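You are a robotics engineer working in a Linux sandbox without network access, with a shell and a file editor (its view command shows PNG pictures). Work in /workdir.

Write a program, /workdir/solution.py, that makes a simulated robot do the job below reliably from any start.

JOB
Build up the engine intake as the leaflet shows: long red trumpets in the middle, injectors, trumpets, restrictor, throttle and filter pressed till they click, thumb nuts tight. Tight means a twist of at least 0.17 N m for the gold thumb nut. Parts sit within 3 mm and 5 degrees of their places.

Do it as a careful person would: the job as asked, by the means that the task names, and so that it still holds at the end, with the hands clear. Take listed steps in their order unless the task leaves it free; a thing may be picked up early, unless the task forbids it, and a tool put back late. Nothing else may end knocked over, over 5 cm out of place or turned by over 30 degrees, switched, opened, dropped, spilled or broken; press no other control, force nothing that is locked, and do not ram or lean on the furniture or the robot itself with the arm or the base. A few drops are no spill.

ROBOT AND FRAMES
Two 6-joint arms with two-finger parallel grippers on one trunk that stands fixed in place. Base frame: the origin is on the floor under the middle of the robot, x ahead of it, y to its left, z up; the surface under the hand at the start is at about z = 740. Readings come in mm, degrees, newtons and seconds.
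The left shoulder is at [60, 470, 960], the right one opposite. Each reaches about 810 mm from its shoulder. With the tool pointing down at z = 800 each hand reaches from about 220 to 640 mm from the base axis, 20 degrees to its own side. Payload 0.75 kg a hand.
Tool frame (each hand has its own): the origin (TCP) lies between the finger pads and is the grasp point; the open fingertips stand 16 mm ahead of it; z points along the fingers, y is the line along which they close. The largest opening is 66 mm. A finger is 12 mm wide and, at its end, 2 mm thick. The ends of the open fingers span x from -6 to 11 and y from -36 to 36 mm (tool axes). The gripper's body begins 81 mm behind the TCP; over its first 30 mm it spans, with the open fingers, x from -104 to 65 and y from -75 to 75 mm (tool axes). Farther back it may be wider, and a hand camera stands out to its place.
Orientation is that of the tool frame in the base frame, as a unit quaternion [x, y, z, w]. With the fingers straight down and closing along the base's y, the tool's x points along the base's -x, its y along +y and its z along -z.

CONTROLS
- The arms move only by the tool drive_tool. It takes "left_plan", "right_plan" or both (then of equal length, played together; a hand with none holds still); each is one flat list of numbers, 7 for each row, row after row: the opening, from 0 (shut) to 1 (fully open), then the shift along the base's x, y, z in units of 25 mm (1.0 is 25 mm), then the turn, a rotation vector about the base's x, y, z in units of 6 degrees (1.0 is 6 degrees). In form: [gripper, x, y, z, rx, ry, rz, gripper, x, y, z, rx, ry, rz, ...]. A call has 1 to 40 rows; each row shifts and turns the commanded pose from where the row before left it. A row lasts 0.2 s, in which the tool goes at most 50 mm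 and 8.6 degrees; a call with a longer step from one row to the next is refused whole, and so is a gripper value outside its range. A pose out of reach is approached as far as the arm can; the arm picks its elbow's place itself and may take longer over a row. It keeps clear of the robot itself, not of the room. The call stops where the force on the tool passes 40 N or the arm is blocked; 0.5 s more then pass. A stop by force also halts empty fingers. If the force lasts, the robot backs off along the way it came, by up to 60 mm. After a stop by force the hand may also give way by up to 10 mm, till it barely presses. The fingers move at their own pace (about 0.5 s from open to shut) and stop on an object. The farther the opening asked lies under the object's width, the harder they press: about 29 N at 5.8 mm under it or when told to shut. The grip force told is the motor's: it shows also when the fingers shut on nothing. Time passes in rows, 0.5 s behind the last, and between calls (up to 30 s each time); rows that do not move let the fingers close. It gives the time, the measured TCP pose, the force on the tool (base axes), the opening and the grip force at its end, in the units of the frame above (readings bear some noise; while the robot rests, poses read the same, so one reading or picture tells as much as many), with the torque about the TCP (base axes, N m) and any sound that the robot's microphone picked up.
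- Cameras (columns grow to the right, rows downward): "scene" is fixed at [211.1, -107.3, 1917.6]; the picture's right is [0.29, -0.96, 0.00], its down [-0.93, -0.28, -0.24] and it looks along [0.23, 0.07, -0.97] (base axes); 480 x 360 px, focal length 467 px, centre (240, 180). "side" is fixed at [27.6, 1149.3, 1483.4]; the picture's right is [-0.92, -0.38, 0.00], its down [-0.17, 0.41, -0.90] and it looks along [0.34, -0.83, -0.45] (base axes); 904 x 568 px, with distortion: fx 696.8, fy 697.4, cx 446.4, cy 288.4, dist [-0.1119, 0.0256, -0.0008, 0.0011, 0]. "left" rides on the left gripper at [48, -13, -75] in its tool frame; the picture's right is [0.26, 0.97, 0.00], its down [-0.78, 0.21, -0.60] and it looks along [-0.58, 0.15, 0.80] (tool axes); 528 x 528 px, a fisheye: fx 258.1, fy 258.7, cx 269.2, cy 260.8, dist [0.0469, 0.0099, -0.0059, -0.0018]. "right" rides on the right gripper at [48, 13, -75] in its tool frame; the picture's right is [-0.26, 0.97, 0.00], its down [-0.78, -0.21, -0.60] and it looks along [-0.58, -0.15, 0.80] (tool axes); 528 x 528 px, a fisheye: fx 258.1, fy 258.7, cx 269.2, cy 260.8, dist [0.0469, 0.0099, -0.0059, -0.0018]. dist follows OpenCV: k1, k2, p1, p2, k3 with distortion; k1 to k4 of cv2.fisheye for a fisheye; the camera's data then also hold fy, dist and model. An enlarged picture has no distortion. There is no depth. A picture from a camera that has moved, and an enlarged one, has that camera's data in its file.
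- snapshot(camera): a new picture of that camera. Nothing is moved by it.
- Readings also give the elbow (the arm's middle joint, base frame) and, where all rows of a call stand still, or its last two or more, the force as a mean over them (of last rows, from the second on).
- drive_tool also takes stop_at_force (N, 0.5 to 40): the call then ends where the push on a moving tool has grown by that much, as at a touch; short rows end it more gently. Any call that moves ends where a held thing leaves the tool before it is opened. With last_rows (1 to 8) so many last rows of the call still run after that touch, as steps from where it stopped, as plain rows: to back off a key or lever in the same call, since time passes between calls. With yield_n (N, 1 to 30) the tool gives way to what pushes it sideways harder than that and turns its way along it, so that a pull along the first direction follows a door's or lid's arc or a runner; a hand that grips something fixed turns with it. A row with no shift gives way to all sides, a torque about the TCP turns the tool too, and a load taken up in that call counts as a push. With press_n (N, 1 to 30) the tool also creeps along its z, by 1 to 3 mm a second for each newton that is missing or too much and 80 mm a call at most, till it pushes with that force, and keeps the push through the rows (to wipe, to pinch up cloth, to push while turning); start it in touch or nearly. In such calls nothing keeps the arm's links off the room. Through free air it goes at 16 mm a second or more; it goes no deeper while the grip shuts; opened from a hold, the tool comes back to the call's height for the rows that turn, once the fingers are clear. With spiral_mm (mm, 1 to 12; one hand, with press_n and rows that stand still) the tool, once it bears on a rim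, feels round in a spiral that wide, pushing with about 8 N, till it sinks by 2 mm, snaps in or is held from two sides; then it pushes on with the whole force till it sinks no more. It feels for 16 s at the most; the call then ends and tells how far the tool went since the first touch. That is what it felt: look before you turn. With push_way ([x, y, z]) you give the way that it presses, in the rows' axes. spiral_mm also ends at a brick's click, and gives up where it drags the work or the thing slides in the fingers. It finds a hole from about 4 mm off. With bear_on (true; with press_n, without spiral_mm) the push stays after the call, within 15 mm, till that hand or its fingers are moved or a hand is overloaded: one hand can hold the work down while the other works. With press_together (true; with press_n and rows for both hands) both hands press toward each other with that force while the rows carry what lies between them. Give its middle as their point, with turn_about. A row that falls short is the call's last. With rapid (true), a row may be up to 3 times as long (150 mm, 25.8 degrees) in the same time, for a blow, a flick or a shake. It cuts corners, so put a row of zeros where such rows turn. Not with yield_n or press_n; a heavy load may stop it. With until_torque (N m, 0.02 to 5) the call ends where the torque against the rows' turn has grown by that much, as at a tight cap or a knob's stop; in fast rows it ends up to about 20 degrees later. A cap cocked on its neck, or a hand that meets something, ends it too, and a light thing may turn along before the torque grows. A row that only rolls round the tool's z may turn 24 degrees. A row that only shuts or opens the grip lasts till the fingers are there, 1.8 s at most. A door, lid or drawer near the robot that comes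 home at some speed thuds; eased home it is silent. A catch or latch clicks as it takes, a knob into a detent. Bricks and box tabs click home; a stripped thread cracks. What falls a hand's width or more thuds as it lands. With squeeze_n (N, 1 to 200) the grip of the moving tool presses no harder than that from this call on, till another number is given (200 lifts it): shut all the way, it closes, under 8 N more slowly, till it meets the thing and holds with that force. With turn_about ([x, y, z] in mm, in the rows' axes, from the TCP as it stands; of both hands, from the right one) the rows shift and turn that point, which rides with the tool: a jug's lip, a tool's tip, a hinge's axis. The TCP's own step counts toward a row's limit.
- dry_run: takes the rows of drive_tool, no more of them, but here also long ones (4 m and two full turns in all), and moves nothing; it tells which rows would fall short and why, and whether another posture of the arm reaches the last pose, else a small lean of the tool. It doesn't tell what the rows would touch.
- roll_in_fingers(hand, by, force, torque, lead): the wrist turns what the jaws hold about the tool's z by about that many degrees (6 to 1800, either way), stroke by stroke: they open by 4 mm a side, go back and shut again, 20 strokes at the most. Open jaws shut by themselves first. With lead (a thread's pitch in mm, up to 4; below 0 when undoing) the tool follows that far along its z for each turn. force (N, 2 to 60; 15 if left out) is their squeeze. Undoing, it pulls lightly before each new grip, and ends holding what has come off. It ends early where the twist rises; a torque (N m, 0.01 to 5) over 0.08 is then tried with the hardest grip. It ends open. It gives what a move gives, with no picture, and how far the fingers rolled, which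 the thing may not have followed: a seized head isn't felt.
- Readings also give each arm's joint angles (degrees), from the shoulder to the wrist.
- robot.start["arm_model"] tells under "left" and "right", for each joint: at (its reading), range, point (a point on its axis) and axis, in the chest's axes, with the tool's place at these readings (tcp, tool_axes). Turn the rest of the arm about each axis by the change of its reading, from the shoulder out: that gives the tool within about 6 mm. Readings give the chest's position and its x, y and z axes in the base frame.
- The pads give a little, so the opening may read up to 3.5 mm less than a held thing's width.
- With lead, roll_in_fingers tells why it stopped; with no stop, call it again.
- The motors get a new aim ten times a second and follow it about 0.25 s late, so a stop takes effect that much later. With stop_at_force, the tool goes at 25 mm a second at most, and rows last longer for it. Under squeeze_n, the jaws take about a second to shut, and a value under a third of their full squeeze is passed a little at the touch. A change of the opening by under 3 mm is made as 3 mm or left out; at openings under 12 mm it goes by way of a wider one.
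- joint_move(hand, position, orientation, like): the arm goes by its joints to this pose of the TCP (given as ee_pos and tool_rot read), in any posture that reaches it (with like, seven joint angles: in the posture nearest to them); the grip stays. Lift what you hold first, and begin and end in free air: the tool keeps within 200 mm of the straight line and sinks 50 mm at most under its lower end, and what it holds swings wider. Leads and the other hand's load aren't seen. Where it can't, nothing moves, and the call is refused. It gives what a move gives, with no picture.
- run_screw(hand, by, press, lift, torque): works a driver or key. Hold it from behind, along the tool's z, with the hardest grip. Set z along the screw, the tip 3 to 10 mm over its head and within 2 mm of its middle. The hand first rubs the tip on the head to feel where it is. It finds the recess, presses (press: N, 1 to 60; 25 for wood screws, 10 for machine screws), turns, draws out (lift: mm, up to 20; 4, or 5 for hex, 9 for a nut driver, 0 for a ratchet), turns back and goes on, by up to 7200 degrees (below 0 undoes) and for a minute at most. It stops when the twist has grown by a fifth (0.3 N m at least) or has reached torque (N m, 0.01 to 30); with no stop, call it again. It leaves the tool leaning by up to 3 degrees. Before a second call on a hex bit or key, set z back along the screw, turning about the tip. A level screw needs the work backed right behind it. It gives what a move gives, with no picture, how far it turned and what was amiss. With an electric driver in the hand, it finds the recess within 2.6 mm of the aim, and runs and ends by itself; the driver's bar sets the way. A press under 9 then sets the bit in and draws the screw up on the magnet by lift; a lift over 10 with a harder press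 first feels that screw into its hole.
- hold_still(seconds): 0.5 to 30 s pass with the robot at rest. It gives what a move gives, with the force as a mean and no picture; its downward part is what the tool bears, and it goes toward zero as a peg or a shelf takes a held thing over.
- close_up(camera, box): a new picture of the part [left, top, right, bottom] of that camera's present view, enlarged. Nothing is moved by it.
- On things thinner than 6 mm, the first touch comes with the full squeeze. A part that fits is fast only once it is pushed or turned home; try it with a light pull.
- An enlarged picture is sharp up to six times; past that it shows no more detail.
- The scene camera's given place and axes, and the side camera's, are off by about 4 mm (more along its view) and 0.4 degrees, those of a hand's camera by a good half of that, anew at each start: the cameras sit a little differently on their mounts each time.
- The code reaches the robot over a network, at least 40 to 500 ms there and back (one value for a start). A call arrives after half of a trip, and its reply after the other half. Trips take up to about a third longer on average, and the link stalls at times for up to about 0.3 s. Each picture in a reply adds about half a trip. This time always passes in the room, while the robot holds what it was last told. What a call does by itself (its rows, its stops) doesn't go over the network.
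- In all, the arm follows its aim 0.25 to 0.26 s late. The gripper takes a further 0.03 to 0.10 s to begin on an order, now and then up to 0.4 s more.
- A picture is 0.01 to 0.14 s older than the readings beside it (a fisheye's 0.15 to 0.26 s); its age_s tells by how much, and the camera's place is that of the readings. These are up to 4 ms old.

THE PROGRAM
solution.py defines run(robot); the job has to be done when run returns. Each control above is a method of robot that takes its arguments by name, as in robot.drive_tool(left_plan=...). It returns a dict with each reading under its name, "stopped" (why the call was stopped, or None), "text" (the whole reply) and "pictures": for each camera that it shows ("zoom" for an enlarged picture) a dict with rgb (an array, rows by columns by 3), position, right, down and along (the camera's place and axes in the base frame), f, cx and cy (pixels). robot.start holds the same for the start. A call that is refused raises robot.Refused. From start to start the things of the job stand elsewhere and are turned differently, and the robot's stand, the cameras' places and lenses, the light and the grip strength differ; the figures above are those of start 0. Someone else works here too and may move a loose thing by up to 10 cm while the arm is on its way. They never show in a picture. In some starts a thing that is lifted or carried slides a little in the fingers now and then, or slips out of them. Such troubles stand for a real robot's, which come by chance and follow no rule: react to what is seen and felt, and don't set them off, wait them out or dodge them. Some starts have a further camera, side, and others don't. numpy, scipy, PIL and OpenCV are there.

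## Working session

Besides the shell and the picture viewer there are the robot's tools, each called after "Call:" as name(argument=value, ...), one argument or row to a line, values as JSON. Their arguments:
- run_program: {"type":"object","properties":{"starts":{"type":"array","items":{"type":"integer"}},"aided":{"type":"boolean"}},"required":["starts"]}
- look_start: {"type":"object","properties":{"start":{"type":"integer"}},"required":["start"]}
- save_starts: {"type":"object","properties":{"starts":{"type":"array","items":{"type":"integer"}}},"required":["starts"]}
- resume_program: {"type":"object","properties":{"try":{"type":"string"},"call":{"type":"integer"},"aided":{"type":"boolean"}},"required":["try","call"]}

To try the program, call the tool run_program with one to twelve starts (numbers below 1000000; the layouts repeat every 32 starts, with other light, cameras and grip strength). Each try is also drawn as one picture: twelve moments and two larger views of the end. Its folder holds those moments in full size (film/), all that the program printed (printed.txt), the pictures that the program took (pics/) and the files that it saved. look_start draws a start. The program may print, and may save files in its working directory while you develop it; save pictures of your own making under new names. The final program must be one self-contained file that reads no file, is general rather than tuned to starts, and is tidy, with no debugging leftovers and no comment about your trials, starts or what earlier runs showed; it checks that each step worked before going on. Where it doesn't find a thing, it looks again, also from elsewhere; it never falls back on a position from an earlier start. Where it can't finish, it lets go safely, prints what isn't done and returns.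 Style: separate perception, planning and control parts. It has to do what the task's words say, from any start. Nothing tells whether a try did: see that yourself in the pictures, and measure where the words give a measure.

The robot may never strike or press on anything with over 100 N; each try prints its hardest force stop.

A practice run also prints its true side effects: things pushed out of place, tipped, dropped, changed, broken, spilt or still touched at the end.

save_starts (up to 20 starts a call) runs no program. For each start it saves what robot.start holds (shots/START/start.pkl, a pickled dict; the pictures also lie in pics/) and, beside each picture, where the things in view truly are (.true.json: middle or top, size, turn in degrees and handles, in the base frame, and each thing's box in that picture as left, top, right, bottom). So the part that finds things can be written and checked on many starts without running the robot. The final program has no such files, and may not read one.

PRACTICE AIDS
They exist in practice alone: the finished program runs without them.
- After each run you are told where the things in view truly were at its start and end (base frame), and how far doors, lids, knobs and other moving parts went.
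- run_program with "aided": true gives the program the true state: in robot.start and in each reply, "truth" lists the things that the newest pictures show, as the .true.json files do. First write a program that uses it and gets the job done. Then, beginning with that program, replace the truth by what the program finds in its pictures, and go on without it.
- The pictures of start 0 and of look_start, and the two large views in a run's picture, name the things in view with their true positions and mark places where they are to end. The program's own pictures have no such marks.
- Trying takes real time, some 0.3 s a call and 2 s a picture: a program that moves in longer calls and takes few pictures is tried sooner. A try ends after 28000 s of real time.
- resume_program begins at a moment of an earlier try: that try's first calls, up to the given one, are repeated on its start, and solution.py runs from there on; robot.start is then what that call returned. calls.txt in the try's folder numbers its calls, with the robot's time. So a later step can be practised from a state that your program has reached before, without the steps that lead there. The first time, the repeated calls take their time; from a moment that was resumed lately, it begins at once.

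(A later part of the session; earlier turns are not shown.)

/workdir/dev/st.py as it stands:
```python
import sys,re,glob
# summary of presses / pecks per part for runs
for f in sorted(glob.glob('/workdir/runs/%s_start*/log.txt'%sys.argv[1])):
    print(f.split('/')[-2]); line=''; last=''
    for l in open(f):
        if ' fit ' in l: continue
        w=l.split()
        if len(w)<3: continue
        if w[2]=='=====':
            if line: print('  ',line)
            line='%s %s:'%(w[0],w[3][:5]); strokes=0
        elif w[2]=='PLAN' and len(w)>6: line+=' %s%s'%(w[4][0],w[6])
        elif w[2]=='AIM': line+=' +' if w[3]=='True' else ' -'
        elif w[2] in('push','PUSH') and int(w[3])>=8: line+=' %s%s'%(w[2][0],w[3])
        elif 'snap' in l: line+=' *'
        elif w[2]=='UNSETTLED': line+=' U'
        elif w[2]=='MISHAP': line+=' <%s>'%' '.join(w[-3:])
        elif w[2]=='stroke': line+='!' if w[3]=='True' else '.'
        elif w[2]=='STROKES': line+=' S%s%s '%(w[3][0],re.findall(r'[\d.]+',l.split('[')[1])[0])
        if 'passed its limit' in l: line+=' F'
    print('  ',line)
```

```bash
cd /workdir && ls && wc -l src/* && python dev/st.py 027
```

```text
dev
mk.sh
pics
runs
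shots
solution.py
src
src_v1
src_v2
src_v3
src_v4
start0
tmp
  106 src/a_head.py
  162 src/b_solids.py
  117 src/c_things.py
   70 src/cc_robot.py
  226 src/d_vision.py
  124 src/e_survey.py
  296 src/f_plan.py
  258 src/g_arm.py
  120 src/h_bench.py
  341 src/i_job.py
 1820 total
027_start10
   40 injec: r45 + p8 p14 * p20
   64 injec: r45 + * p8
   85 injec: l40 + p8 p14 * p20
   113 injec: l45 + p8 p14 * p20
   139 pilla: l50 +
   163 pilla: l20 +
   194 fuel: r20 +
   218 thumb: r40 + Sr5. !!!!!!!!!!!!!!!!!!!!
   449 thumb: l20 + Sl30. !!!!!!!!!!!!!!!!!!!!!!!
   711 short: r45 + P8 * P14
   752 long: r40 + P8 P14 * P20
   791 long: r25 U - + P8 * P14
   840 short: r20 + P8 * P14
   880 plenu: l50 U +
   913 thumb: l20 + r20 + Sr40. !!!!!!!!!!!!!!!!!!!!!!!
   1194 thumb: l30 + Sl45. !!!!!!!!!!!!!!!!!!!!!!!!!!!!!!
   1516 restr: r35 + P8 * P14
   1551 throt: r40 + P8 * P14
   1594 air: r45 + P8 * P14
027_start11
   41 injec: r45 + p8 * p14
   64 injec: l45 - + p8 * p14
   101 injec: l45 - - - - + p8 p14 * p20
   162 injec: r45 + p8 * p14
   192 pilla: l30 +
   219 pilla: l15 +
   247 fuel: l25 +
   275 thumb: l30 - + Sr5. !!!!!!!!!!!!!!!!!!!!
   510 thumb: l20 <where it was>
   523 thumb: l10 U <the thumb nut>
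   545 thumb: l10 U <the thumb nut>
   567 thumb: l10 U <the thumb nut>
   589 thumb: l10 U <the thumb nut>
   611 thumb: l10 U <the thumb nut>
027_start12
   41 injec: r45 + p8 * p14
   69 injec: l45 + p8 p14 * p20
   100 injec: l45 + * p8
   122 injec: <to its place>
   132 injec: <to its place>
   141 injec: <to its place>
   150 injec: <to its place>
   159 injec: <to its place>
   168 injec: <to its place>
027_start2
   41 injec: l45 + p8 * p14
   67 injec: l45 + p8 p14 * p20
   91 injec: r45 + p8 * p14
   115 injec: l45 + p8 * p14
   139 pilla: l40 - +
   178 pilla: l20 +
   205 fuel: l30 +
   229 thumb: r30 + Sr25. !!!!!!!!!!!!!!!!!!!
   448 thumb: l15 + Sl15. !!!!!!!!!!!!!!!!!!!!
   682 short: r10 <where it was>
   695 short: r10 + l20 + P8 * P14
   752 long: l45 - - - + P8 * P14
   820 long: r30 - + P8 * P14
   869 short: r25 + P8 * P14
   905 plenu: l45 U +
   936 thumb: l45 + Sr40. !!!!!!!!!!!!!!!!!!!! F!!!!!!!!
   1231 thumb: l25 + Sl40. !!!!!!!!!!!!!!!!!!!!!!!!!!!
   1517 restr: r40 + P8 P14 P20 P8 P14 * P20
   1566 throt: r45 U - U - + P8 P14 * P20
   1639 air: r50 + P8 * P14
027_start3
   41 injec: l45 + p8 p14 * p20
   68 injec: r45 + p8 * p14
   93 injec: r45 + p8 * p14
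   116 injec: l45 + * p8
   141 pilla: l30 +
   170 pilla: l35 - +
   208 fuel: l15 +
   231 thumb: l25 - + Sr10. !!!!!!!!!!!!!!!!!!!
   477 thumb: l15 + Sl0. !!!!!!!!!!!!!!!!!!!
   717 short: r10 + l20 + P8 * P14
   776 long: r40 + P8 * P14
   814 long: r25 + P8 P14 * P20
   848 short: r25 U + P8 P14 * P20
   892 plenu: l35 +
   919 thumb: l40 + Sr40. !!!!! U!!!!!!!!!!!!!!!!!!
   1186 thumb: l15 + Sl25. !!!!!!!!!!!!!!!!!!!!!!
   1438 restr: r35 <where it was>
   1451 restr: r50 + U P8 * P14
   1493 throt: r40 + P8 P14 * P20
   1536 air: r45 + P8 * P14
027_start7
   41 injec: r45 + * p8
   64 injec: l45 + * p8
   88 injec: l45 + p8 * p14
   113 injec: l45 - + p8 * p14
   149 pilla: l30 + +
   186 pilla: l25 - +
   220 fuel: l20 U +
   249 thumb: l25 + Sl35. !!!!!!!!!!!!!!!!!!!!!!!!!!
   524 thumb: l20 + Sl0. !!!!!!!!!!!!!!!!!
   741 short: l40 + P8 P14 * P20
   784 long: r15 + l20 + + P8 * P14
   859 long: r45 - U + P8 * P14
   916 short: r30 - + P8 P14 * P20
   964 plenu: l35 + +
   1011 thumb: l40 + Sr50. !!!!!!!!!!!!!!!!!!!!!
   1246 thumb: l20 - + Sl40. !!!!!!!!!!!!!!!!!!!!
   1492 restr: r55 + P8 * P14
   1531 throt: r55 - + P8 * P14
   1579 air: r20 + l40 <where it was>
   1616 air: <filter was found>
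   1625 air: <filter was found>
   1634 air: <filter was found>
   1643 air: <filter was found>
   1652 air: <filter was found>
027_start8
   40 injec: r45 + p8 * p14
   66 injec: l40 + p8 * p14
   91 injec: l45 + p8 * p14
   114 injec: r45 + p8 * p14
   139 pilla: l30 +
   168 pilla: l20 +
   197 fuel: r25 +
   222 thumb: l30 U + Sr5. !!!!!!!!!!!!!!!!!!!
   455 thumb: l15 + Sl0. !!!!!!!!!!!!!!!!!!!
   694 short: l50 + P8 * P14
   734 long: r40 + P8 * P14
   775 long: r25 + P8 P14 * P20
   808 short: r20 + P8 * P14
   844 plenu: l35 +
   870 thumb: l40 + Sr35. !!!!!!!!!!!!!!!!!!!!!!!
   1132 thumb: l20 + Sl35. !!!!!!!!!!!!!!!!!!!
   1355 restr: r35 + P8 P14 * P20
   1394 throt: r40 + l35 + P8 P14 * P20
   1455 air: r45 + P8 * P14
027_start9
   41 injec: r45 + p8 * p14
   63 injec: l40 U + p8 * p14
   92 injec: r40 - + * p8
   125 injec: r45 + p8 * p14
   155 pilla: l50 + + + + +
   245 pilla: l20 +
   271 fuel: r25 U +
   300 thumb: r30 + Sr5. !!!!!!!!!!!!!!!!!!!!
   535 thumb: l25 + Sl25. !!!!!!!!!!!!!!!!!!!!!!
   796 short: r45 + U P8 * P14
   841 long: r35 - U + P8 * P14
   897 long: r30 - + P8 * P14
   948 short: r25 + P8 P14 * P20
   991 plenu: l50 U +
   1021 thumb: r45 + Sr40. !!!!!!!!!!!!!!!!!!!!!
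   1270 thumb: l30 - + Sl45. !!!!!!!!!!!!!!!!!!!! U!!!!!!!
   1577 restr: r35 - + P8 * P14
   1628 throt: r40 + P8 * P14
   1663 air: r45 + P8 P14 * P20
```

```bash
cd /workdir && cat src/a_head.py src/b_solids.py src/c_things.py src/cc_robot.py
```

```text
"""Builds up the engine intake on its jig with two soft arms.

The file has five parts: geometry, the shapes of the things, perception, planning and
control; the job itself comes last. Lengths are in mm and angles in radians unless a name
says otherwise. A pose is a 4 x 4 matrix.
"""
import itertools

import cv2
import numpy as np
from scipy.spatial import ConvexHull
from scipy.spatial.transform import Rotation


class Mishap(Exception):
    """Something that went wrong and may come right with a new look and a new try."""


class Trouble(Exception):
    """Something that keeps the job from going on."""


# ======================================================================================
# Geometry
# ======================================================================================
DEG = np.pi / 180
UP = np.array([0.0, 0.0, 1.0])


def rot_y(a):
    c, s = np.cos(a), np.sin(a)
    return np.array([[c, 0, s], [0, 1, 0], [-s, 0, c]])


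def rot_z(a):
    c, s = np.cos(a), np.sin(a)
    return np.array([[c, -s, 0], [s, c, 0], [0, 0, 1]])


def rot_of(vector):
    return cv2.Rodrigues(np.asarray(vector, float))[0]


def rotvec(R):
    return Rotation.from_matrix(R).as_rotvec()


def pose(R=np.eye(3), p=(0, 0, 0)):
    T = np.eye(4)
    T[:3, :3], T[:3, 3] = R, p
    return T


def upright(x, y, z, yaw=0.0):
    return pose(rot_z(yaw), (x, y, z))


def inv(T):
    return pose(T[:3, :3].T, -T[:3, :3].T @ T[:3, 3])


def apply(T, points):
    return np.asarray(points, float) @ T[:3, :3].T + T[:3, 3]


def shifted(T, by):
    return pose(T[:3, :3], T[:3, 3] + by)


def nudge(twist):
    """The pose of a small shift (first three numbers) and turn (last three)."""
    return pose(rot_of(twist[3:]), twist[:3])


def twist_of(T):
    return np.r_[T[:3, 3], rotvec(T[:3, :3])]


def yaw_of(T):
    return np.arctan2(T[1, 0] - T[0, 1], T[0, 0] + T[1, 1])


def tilt_of(T):
    return np.arccos(np.clip(T[2, 2], -1, 1))


def wrap(angle, period=2 * np.pi):
    return (angle + period / 2) % period - period / 2


def length(v):
    return np.linalg.norm(v, axis=-1)


def spread(shift, turn_deg):
    """Six standard deviations from those of a shift (mm) and of a turn (degrees)."""
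    return np.r_[np.broadcast_to(shift, 3), np.broadcast_to(turn_deg, 3) * DEG]




def between(A, B, step, turn_step=7.5 * DEG):
    """Evenly spaced poses on the straight way from A to B, without A."""
    shift, turn = B[:3, 3] - A[:3, 3], rotvec(B[:3, :3] @ A[:3, :3].T)
    count = int(max(length(shift) / step, length(turn) / turn_step)) + 1
    return [pose(rot_of(turn * t) @ A[:3, :3], A[:3, 3] + shift * t) for t in np.arange(1, count + 1) / count]
# ======================================================================================
# Shapes
# ======================================================================================
def line_samples(a, b, step):
    a, b = np.asarray(a, float), np.asarray(b, float)
    n = max(1, int(length(b - a) / step))
    t = (np.arange(n) + 0.5) / n
    return a + t[:, None] * (b - a), np.tile((b - a) / length(b - a), (n, 1))


def ring_samples(x, y, z, radius, step):
    n = max(12, int(2 * np.pi * radius / step))
    a = np.arange(n) * 2 * np.pi / n
    return (np.c_[x + radius * np.cos(a), y + radius * np.sin(a), np.full(n, z)],
            np.c_[-np.sin(a), np.cos(a), np.zeros(n)])


class Round:
    """A turned solid. Its outer wall and its bore are lists of (radius, height) going up;
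    rings are its circular edges that show well."""

    def __init__(self, wall, bore=None, rings=(), at=(0, 0), outline=True):
        self.wall = np.array(wall, float)
        self.bore = None if bore is None else np.array(bore, float)
        self.rings, self.at, self.outline = rings, np.array(at, float), outline
        reach = self.wall[:, 0].max()
        self.low = np.r_[self.at - reach, self.wall[0, 1]]
        self.high = np.r_[self.at + reach, self.wall[-1, 1]]

    def distance(self, P):
        """Roughly how far points lie outside the solid (negative inside)."""
        r, z = length(P[..., :2] - self.at), P[..., 2]
        side = r - np.interp(z, self.wall[:, 1], self.wall[:, 0])
        if self.bore is not None:
            side = np.maximum(side, np.interp(z, self.bore[:, 1], self.bore[:, 0]) - r)
        return box_distance(side, np.maximum(self.low[2] - z, z - self.high[2]))

    def edges(self, eye, step):
        found = [ring_samples(*self.at, z, r, step) for r, z in self.rings]
        away = eye[:2] - self.at
        for (r0, z0), (r1, z1) in zip(self.wall, self.wall[1:]) if self.outline else ():
            if z1 - z0 < 2:
                continue
            graze = (r0 + (r1 - r0) * (eye[2] - z0) / (z1 - z0)) / max(length(away), 1e-6)
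            for sign in (-1, 1) if abs(graze) < 0.95 else ():
                a = np.arctan2(away[1], away[0]) + sign * np.arccos(graze)
                out = np.array([np.cos(a), np.sin(a)])
                found.append(line_samples([*(self.at + r0 * out), z0], [*(self.at + r1 * out), z1], step))
        return found


class Knurl(Round):
    """A round solid with a hole and a fluted rim; the flutes show only in a fine picture."""

    def __init__(self, radius, depth, flutes, hole, z0, z1):
        super().__init__(cylinder(radius, z0, z1), cylinder(hole, z0, z1), [(hole, z1)], outline=False)
        self.radius, self.depth, self.flutes = radius, depth, flutes

    def distance(self, P):
        return super().distance(P) + self.depth * (length(P[..., :2]) > self.radius / 2)

    def edges(self, eye, step):
        depth, count = (self.depth, 7 * self.flutes) if step < 1.4 else (0.0, int(2 * np.pi * self.radius / step))
        a = np.linspace(0, 2 * np.pi, count, endpoint=False)
        rim = lambda a: (self.radius + depth * np.cos(self.flutes * a))[:, None] * np.c_[np.cos(a), np.sin(a)]
        along = np.c_[rim(a + 1e-3) - rim(a), np.zeros(len(a))]
        return super().edges(eye, step) + [(np.c_[rim(a), np.full(len(a), z)], along / length(along)[:, None])
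                                           for z in self.wall[:, 1]]


class Slab:
    """A prism over a convex outline (counter-clockwise), with round holes (x, y, radius).
    levels are the heights at which the outline shows as an edge."""

    def __init__(self, outline, z0, z1, holes=(), levels=None, sparse=1.0):
        self.outline, self.holes, self.sparse = np.array(outline, float), holes, sparse
        self.levels = (z1,) if levels is None else levels
        along = np.roll(self.outline, -1, 0) - self.outline
        self.normals = np.c_[along[:, 1], -along[:, 0]] / length(along)[:, None]
        self.offsets = (self.normals * self.outline).sum(1)
        self.low, self.high = np.r_[self.outline.min(0), z0], np.r_[self.outline.max(0), z1]

    def distance(self, P):
        side = (P[..., :2] @ self.normals.T - self.offsets).max(-1)
        for x, y, r in self.holes:
            side = np.maximum(side, r - length(P[..., :2] - (x, y)))
        return box_distance(side, np.maximum(self.low[2] - P[..., 2], P[..., 2] - self.high[2]))

    def edges(self, eye, step):
        found = [ring_samples(x, y, self.high[2], r, step) for x, y, r in self.holes]
        for z in self.levels:
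            for a, b in zip(self.outline, np.roll(self.outline, -1, 0)):
                found.append(line_samples([*a, z], [*b, z], step * self.sparse))
        return found


class Hull:
    """The convex hull of corners; lines are the pairs of corners that show as edges."""

    def __init__(self, corners, lines=(), sparse=1.0):
        self.corners, self.lines, self.sparse = np.array(corners, float), lines, sparse
        self.planes = np.unique(ConvexHull(self.corners).equations.round(6), axis=0)
        self.low, self.high = self.corners.min(0), self.corners.max(0)

    def distance(self, P):
        return (P @ self.planes[:, :3].T + self.planes[:, 3]).max(-1)

    def edges(self, eye, step):
        return [line_samples(self.corners[a], self.corners[b], step * self.sparse) for a, b in self.lines]


class Laid:
    """A solid at a pose of its own within a thing."""

    def __init__(self, solid, T):
        self.solid, self.T = solid, T
        corners = apply(T, [solid.low, solid.high])
        self.low, self.high = corners.min(0), corners.max(0)

    def distance(self, P):
        return self.solid.distance(apply(inv(self.T), P))

    def edges(self, eye, step):
        return [(apply(self.T, points), tangents @ self.T[:3, :3].T)
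                for points, tangents in self.solid.edges(apply(inv(self.T), eye), step)]


def box_distance(a, b):
    return np.hypot(np.maximum(a, 0), np.maximum(b, 0)) + np.minimum(np.maximum(a, b), 0)


def rectangle(x0, x1, y0, y1):
    return [(x0, y0), (x1, y0), (x1, y1), (x0, y1)]


def clipped(half_x, half_y, cut_x, cut_y):
    """A rectangle about the origin with its corners cut off."""
    half = [(half_x, cut_y - half_y), (half_x, half_y - cut_y), (half_x - cut_x, half_y), (cut_x - half_x, half_y)]
    return half + [(-x, -y) for x, y in half]


def cylinder(radius, z0, z1):
    return [(radius, z0), (radius, z1)]


class Body:
    """Solids at a pose."""

    def __init__(self, solids, T):
        self.solids, self.T = solids, T

    def distance(self, points, within):
        """How far points lie outside the body; `within` for all that lie farther."""
        P = apply(inv(self.T), points)
        least = np.full(P.shape[:-1], float(within))
        for solid in self.solids:
            near = ((P > solid.low - within) & (P < solid.high + within)).all(-1)
            if near.any():
                least[near] = np.minimum(least[near], solid.distance(P[near]))
        return least




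class Kind:
    """What is known about a sort of thing. Its frame lies in the middle of its foot, turned as it
    is on the finished intake. period is the turn after which it looks the same (0 if round);
    face is the height of the edges that show best from above; paint, if it has a colour, is the
    range of its hue (degrees) and its least saturation."""

    def __init__(self, name, solids, count, face, paint=None, period=0.0):
        self.name, self.solids, self.count = name, solids, count
        self.face, self.paint, self.period = face, paint, period
        self.low = np.min([s.low for s in solids], 0)
        self.high = np.max([s.high for s in solids], 0)
        self.height = self.high[2]


def board(half_width, run, rise):
    corners = [(x, y, z) for x, z in ((0, 2), (run, rise), (run, 0)) for y in (-half_width, half_width)]
    return Hull(corners, [(0, 1), (0, 2), (1, 3), (2, 3)], sparse=2)


def trumpet(height):
    wall = [(18.3, 0), (18.3, 7.5), (21, 7.5), (21, 10.5), (19, 12.5), (19, height - 14), (21.5, height - 6),
            (26, height - 2), (26, height)]
    bore = [(16, 0), (16, height - 14), (19.5, height - 4), (23.5, height)]
    return [Round(wall, bore, [(26, height - 0.5), (21, 7.5)])]


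TABLE_Z = 740.0
CYLINDERS_Y = (-105, -35, 35, 105)
STUDS_Y = (-70, 70)
FRONT_X = -78.0
PLATE_Z, BOSS_Z, DECK_Z, FRONT_TIP_Z, REAR_TIP_Z = 13.9, 25.9, 55.9, 90.3, 130.3
FLUTE = 20 * DEG
RACK_SLOTS_Y, RACK_FLOOR_Z = (-82.5, -27.5, 27.5, 82.5), 6.5
THROTTLE_SHAFT = pose(rot_of((np.pi / 2, 0, 0)), (0, 0, 19.4))

JIG = Kind("jig", [
    Slab(rectangle(-114, 50, -150, 150), 0, 7.4, levels=(), sparse=2),
    Slab(rectangle(-112.8, -99.2, -30, 30), 7, 8.2),
    Slab(rectangle(-94, 26, -128, 128), 7.4, PLATE_Z, sparse=2),
    Slab(clipped(44, 148, 5.3, 17.8), 47, DECK_Z, holes=[(0, y, 19) for y in CYLINDERS_Y], sparse=2),
    *[Round(cylinder(23, PLATE_Z, 47), cylinder(19, PLATE_Z, 47), at=(0, y), outline=False) for y in CYLINDERS_Y],
    *[Round([(11, PLATE_Z), (11, BOSS_Z - 1), (10, BOSS_Z)], [(5.3, PLATE_Z), (5.3, BOSS_Z - 0.8), (6, BOSS_Z)],
            [(11, PLATE_Z), (5.3, BOSS_Z - 0.8)], at=(FRONT_X, y)) for y in CYLINDERS_Y],
    *[Round(cylinder(2.85, PLATE_Z, FRONT_TIP_Z), at=(FRONT_X, y)) for y in STUDS_Y],
    *[Round(cylinder(2.85, DECK_Z, REAR_TIP_Z), at=(0, y)) for y in STUDS_Y],
], 1, DECK_Z, period=2 * np.pi)
LEAFLET = Kind("leaflet", [board(210, 149, 259)], 1, 2, period=2 * np.pi)
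RACK = Kind("rack", [Slab(rectangle(-20, 20, -105, 105), 0, 17, sparse=1.5)], 1, 17, (20, 50, 0.3), np.pi)
INJECTOR = Kind("injector", [
    Round([(4.2, 0), (4.9, 0.9), (4.9, 11), (7.7, 11), (7.7, 23), (8, 23), (8, 40), (5.6, 44.5), (4.9, 44.5), (4.9, 51.3), (3.4, 52.8)],
          rings=[(4.9, 0.9), (7.7, 11), (8, 23), (4.9, 51.3), (3.4, 52.8)]),
    Slab(rectangle(-15.4, -6, -6, 6), 29.4, 38, levels=(29.4,)),
    Laid(Slab(rectangle(30.3, 36.7, -4.3, 4.3), 0, 15.4), pose(rot_y(-np.pi / 2))),
], 4, 52.8, (105, 160, 0.5), 2 * np.pi)
PILLAR = Kind("pillar", [
    Round(cylinder(9, 0, 46), [(3.25, 0), (3.25, 45), (4.2, 46)], [(9, 45.3), (3.25, 45), (4.2, 46), (9, 0.7)]),
], 2, 45.3)
RAIL = Kind("fuel rail", [
    Slab(rectangle(-11, 11, -122, 122), 0, 18, holes=[(0, y, 3.5) for y in STUDS_Y], levels=(0, 18)),
    Slab(rectangle(-7, 7, -138, 138), 2, 16, levels=()),
], 1, 18, (250, 300, 0.35), np.pi)
NUT = Kind("thumb nut", [Knurl(11.1, 0.45, 18, 3.3, 3, 13), Round(cylinder(7, 0, 3), outline=False)], 4, 13, (34, 64, 0.5))
SHORT = Kind("short trumpet", trumpet(36), 2, 36, (195, 240, 0.45))
LONG = Kind("long trumpet", trumpet(50), 2, 50, (-16, 12, 0.6))
COVER = Kind("plenum cover", [
    Slab(clipped(41, 145, 5.2, 17.4), 0, 62, holes=[(0, y, 3.7) for y in STUDS_Y], sparse=2),
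    Round([(23.1, 62), (23.1, 75), (21.9, 76)], [(18.2, 62), (18.2, 75), (19.2, 76)], [(23.1, 75), (21.9, 76), (18.2, 75), (23.1, 63)]),
], 1, 62, period=np.pi)
RESTRICTOR = Kind("restrictor", [
    Round([(17.9, 0), (17.9, 9), (21.8, 9), (21.8, 13.8), (18.2, 15.5), (13.1, 35), (13.1, 41), (21.9, 47), (21.9, 59)],
          [(14, 0), (10, 40), (18, 50), (18, 58), (19.4, 59)], [(21.9, 59), (19.4, 59), (21.9, 47), (21.8, 9.5)]),
], 1, 59, (12, 34, 0.7))
THROTTLE = Kind("throttle", [
    Round([(17.9, 0), (17.9, 9), (22.9, 9), (22.9, 28.5), (22, 29.4), (17.9, 29.4), (17.9, 38.3), (17.2, 39)],
          cylinder(14.9, 0, 39), [(17.9, 38.3), (14.9, 38.4), (22.9, 28.5), (22.9, 9.8)]),
    Laid(Round(cylinder(8, 23, 27.1), rings=[(8, 23), (8, 27.1)]), THROTTLE_SHAFT),
    Laid(Round(cylinder(2.4, -25, 23), rings=[(2.4, -25)]), THROTTLE_SHAFT),
], 1, 39, period=2 * np.pi)
FILTER = Kind("air filter", [
    Round([(28, 0), (28, 12), (27, 12), (22.7, 52), (24, 52), (24, 60), (12, 63)], rings=[(28, 0.5), (28, 12), (24, 60)]),
], 1, 60)


class Thing(Body):
    """A thing in the room. Once it is set on the jig it has a seat, and `move` is the transfer that
    brought it there."""

    def __init__(self, kind, T):
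        super().__init__(kind.solids, T)
        self.kind = kind
        self.seat, self.move, self.clicked = None, None, False


class Seat:
    """Where a part belongs on the jig. It first meets what takes it `depth` above that, and comes to
    `rest` above it till it is pressed or screwed home. host is the kind that takes it, if not the jig."""

    def __init__(self, kind, x, y, z, depth, rest=0.0, host=None):
        self.kind, self.T, self.depth, self.rest, self.host = kind, pose(p=(x, y, z)), depth, rest, host


LEAFLET_STEPS = (
    ("injectors", [Seat(INJECTOR, FRONT_X, y, 15.5, 10.5, 1.5) for y in CYLINDERS_Y]),
    ("rail pillars", [Seat(PILLAR, FRONT_X, y, PLATE_Z, FRONT_TIP_Z - PLATE_Z) for y in STUDS_Y]),
    ("fuel rail", [Seat(RAIL, FRONT_X, 0, 60, FRONT_TIP_Z - 60)]),
    ("nuts on the rail", [Seat(NUT, FRONT_X, y, 78, FRONT_TIP_Z - 78, 6.3) for y in STUDS_Y]),
    ("trumpets", [Seat(LONG if abs(y) < 70 else SHORT, 0, y, 48, 8, 1.5) for y in CYLINDERS_Y]),
    ("plenum cover", [Seat(COVER, 0, 0, DECK_Z, REAR_TIP_Z - DECK_Z)]),
    ("nuts on the cover", [Seat(NUT, 0, y, 118, REAR_TIP_Z - 118, 6.3) for y in STUDS_Y]),
    ("restrictor", [Seat(RESTRICTOR, 0, 0, 123, 9, 1.5, COVER)]),
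    ("throttle", [Seat(THROTTLE, 0, 0, 173, 9, 1.5, RESTRICTOR)]),
    ("air filter", [Seat(FILTER, 0, 0, 204.5, 7.5, 1.0, THROTTLE)]),
)




# ======================================================================================
# The robot's build
# ======================================================================================
UPPER_ARM, ELBOW_OFFSET, FOREARM, WRIST_TO_TCP = 305.94, 11.31 * DEG, 300.0, 199.7
FULL_OPENING = 66.0
PINCH = np.array([2.0, 0.0, 10.0])   # the point between the fingertips that holds a thing
TIP = np.array([7.5, 0.0, 15.5])     # the point between the fingertips that presses on a thing


def tool_pose(q):
    """The tool's pose, seen from the shoulder, at the six joint angles."""
    waist = rot_z(q[0])
    forearm = waist @ rot_y(q[1] + q[2])
    R = forearm @ rot_z(q[3]) @ rot_y(q[4]) @ rot_z(q[5])
    return pose(R, (waist @ rot_y(q[1] + ELBOW_OFFSET))[:, 2] * UPPER_ARM + forearm[:, 2] * FOREARM + R[:, 2] * WRIST_TO_TCP)


def joint_angles(T):
    """The joint angles for a tool pose seen from the shoulder; the arm is straight if that is too far."""
    wrist = T[:3, 3] - T[:3, 2] * WRIST_TO_TCP
    bend = np.arccos(np.clip((wrist @ wrist - UPPER_ARM ** 2 - FOREARM ** 2) / (2 * UPPER_ARM * FOREARM), -1, 1))
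    waist = np.arctan2(wrist[1], wrist[0])
    pitch = np.arctan2(np.hypot(*wrist[:2]), wrist[2]) - np.arctan2(FOREARM * np.sin(bend), UPPER_ARM + FOREARM * np.cos(bend))
    M = (rot_z(waist) @ rot_y(pitch + bend)).T @ T[:3, :3]
    return np.array([waist, pitch - ELBOW_OFFSET, bend + ELBOW_OFFSET, np.arctan2(M[1, 2], M[0, 2]),
                     np.arccos(np.clip(M[2, 2], -1, 1)), np.arctan2(M[2, 1], -M[2, 0])])


def hand_pose(point, heading, lean, spot=PINCH):
    """The pose of a tool that has its spot at a point and its jaws level, and leans by `lean` from
    straight down so that the fingers point toward `heading`."""
    R = rot_z(heading) @ rot_y(np.pi - lean)
    return pose(R, point - R @ spot)


def heading_of(T):
    return np.arctan2(-T[0, 1], T[1, 1])


def lean_of(T):
    return np.arctan2(-T[2, 0], -T[2, 2])


def finger_section(back):
    """A finger's extent in x, and in y from its pad, `back` mm behind its tip."""
    return (np.interp(back, (0, 68, 88), (-3.5, -29, -21)), np.interp(back, (0, 68, 88), (7.5, 27, 21)),
            0.1 * back, min(2 + 0.5 * back, 28))


def fingers(T, opening):
    """The two fingers of a tool at T as a body."""
    corners = np.array([(x, y + opening / 2, 16.0 - back) for back in (0, 52, 68, 88)
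                        for x in finger_section(back)[:2] for y in finger_section(back)[2:]])
    return Body([Hull(corners), Hull(corners * (1, -1, 1))], T)


def hand_balls(opening, camera):
    """Balls (x, y, z, radius) in the tool frame that cover the hand."""
    balls = []
    for back in (1, 3, 5.5, 8.5, 12, 16, 21, 27, 34, 42, 52, 64, 78):
        x0, x1, y0, y1 = finger_section(back)
        r = (y1 - y0) / 2
        for x in np.linspace(x0 + 0.8 * r, x1 - 0.8 * r, 5):
            balls += [(x, side * (opening / 2 + y0 + r), 16 - back, r) for side in (-1, 1)]
    balls += [(x, y, -87, 16) for x in (-8, 8) for y in np.linspace(-64, 64, 11)]
    balls += [(x, 0, z, 30) for x, z in ((-12, -115), (-5, -145), (0, -175), (0, -205))]
    balls += [(x, y, z, 17) for x, z in ((-50, -122), (-72, -120), (-95, -110), (-98, -122)) for y in (-9, 9)]
    return np.array(balls + [(*(camera + (4.6, 0, -6.4)), 14), (32, camera[1], -85, 8)])
```

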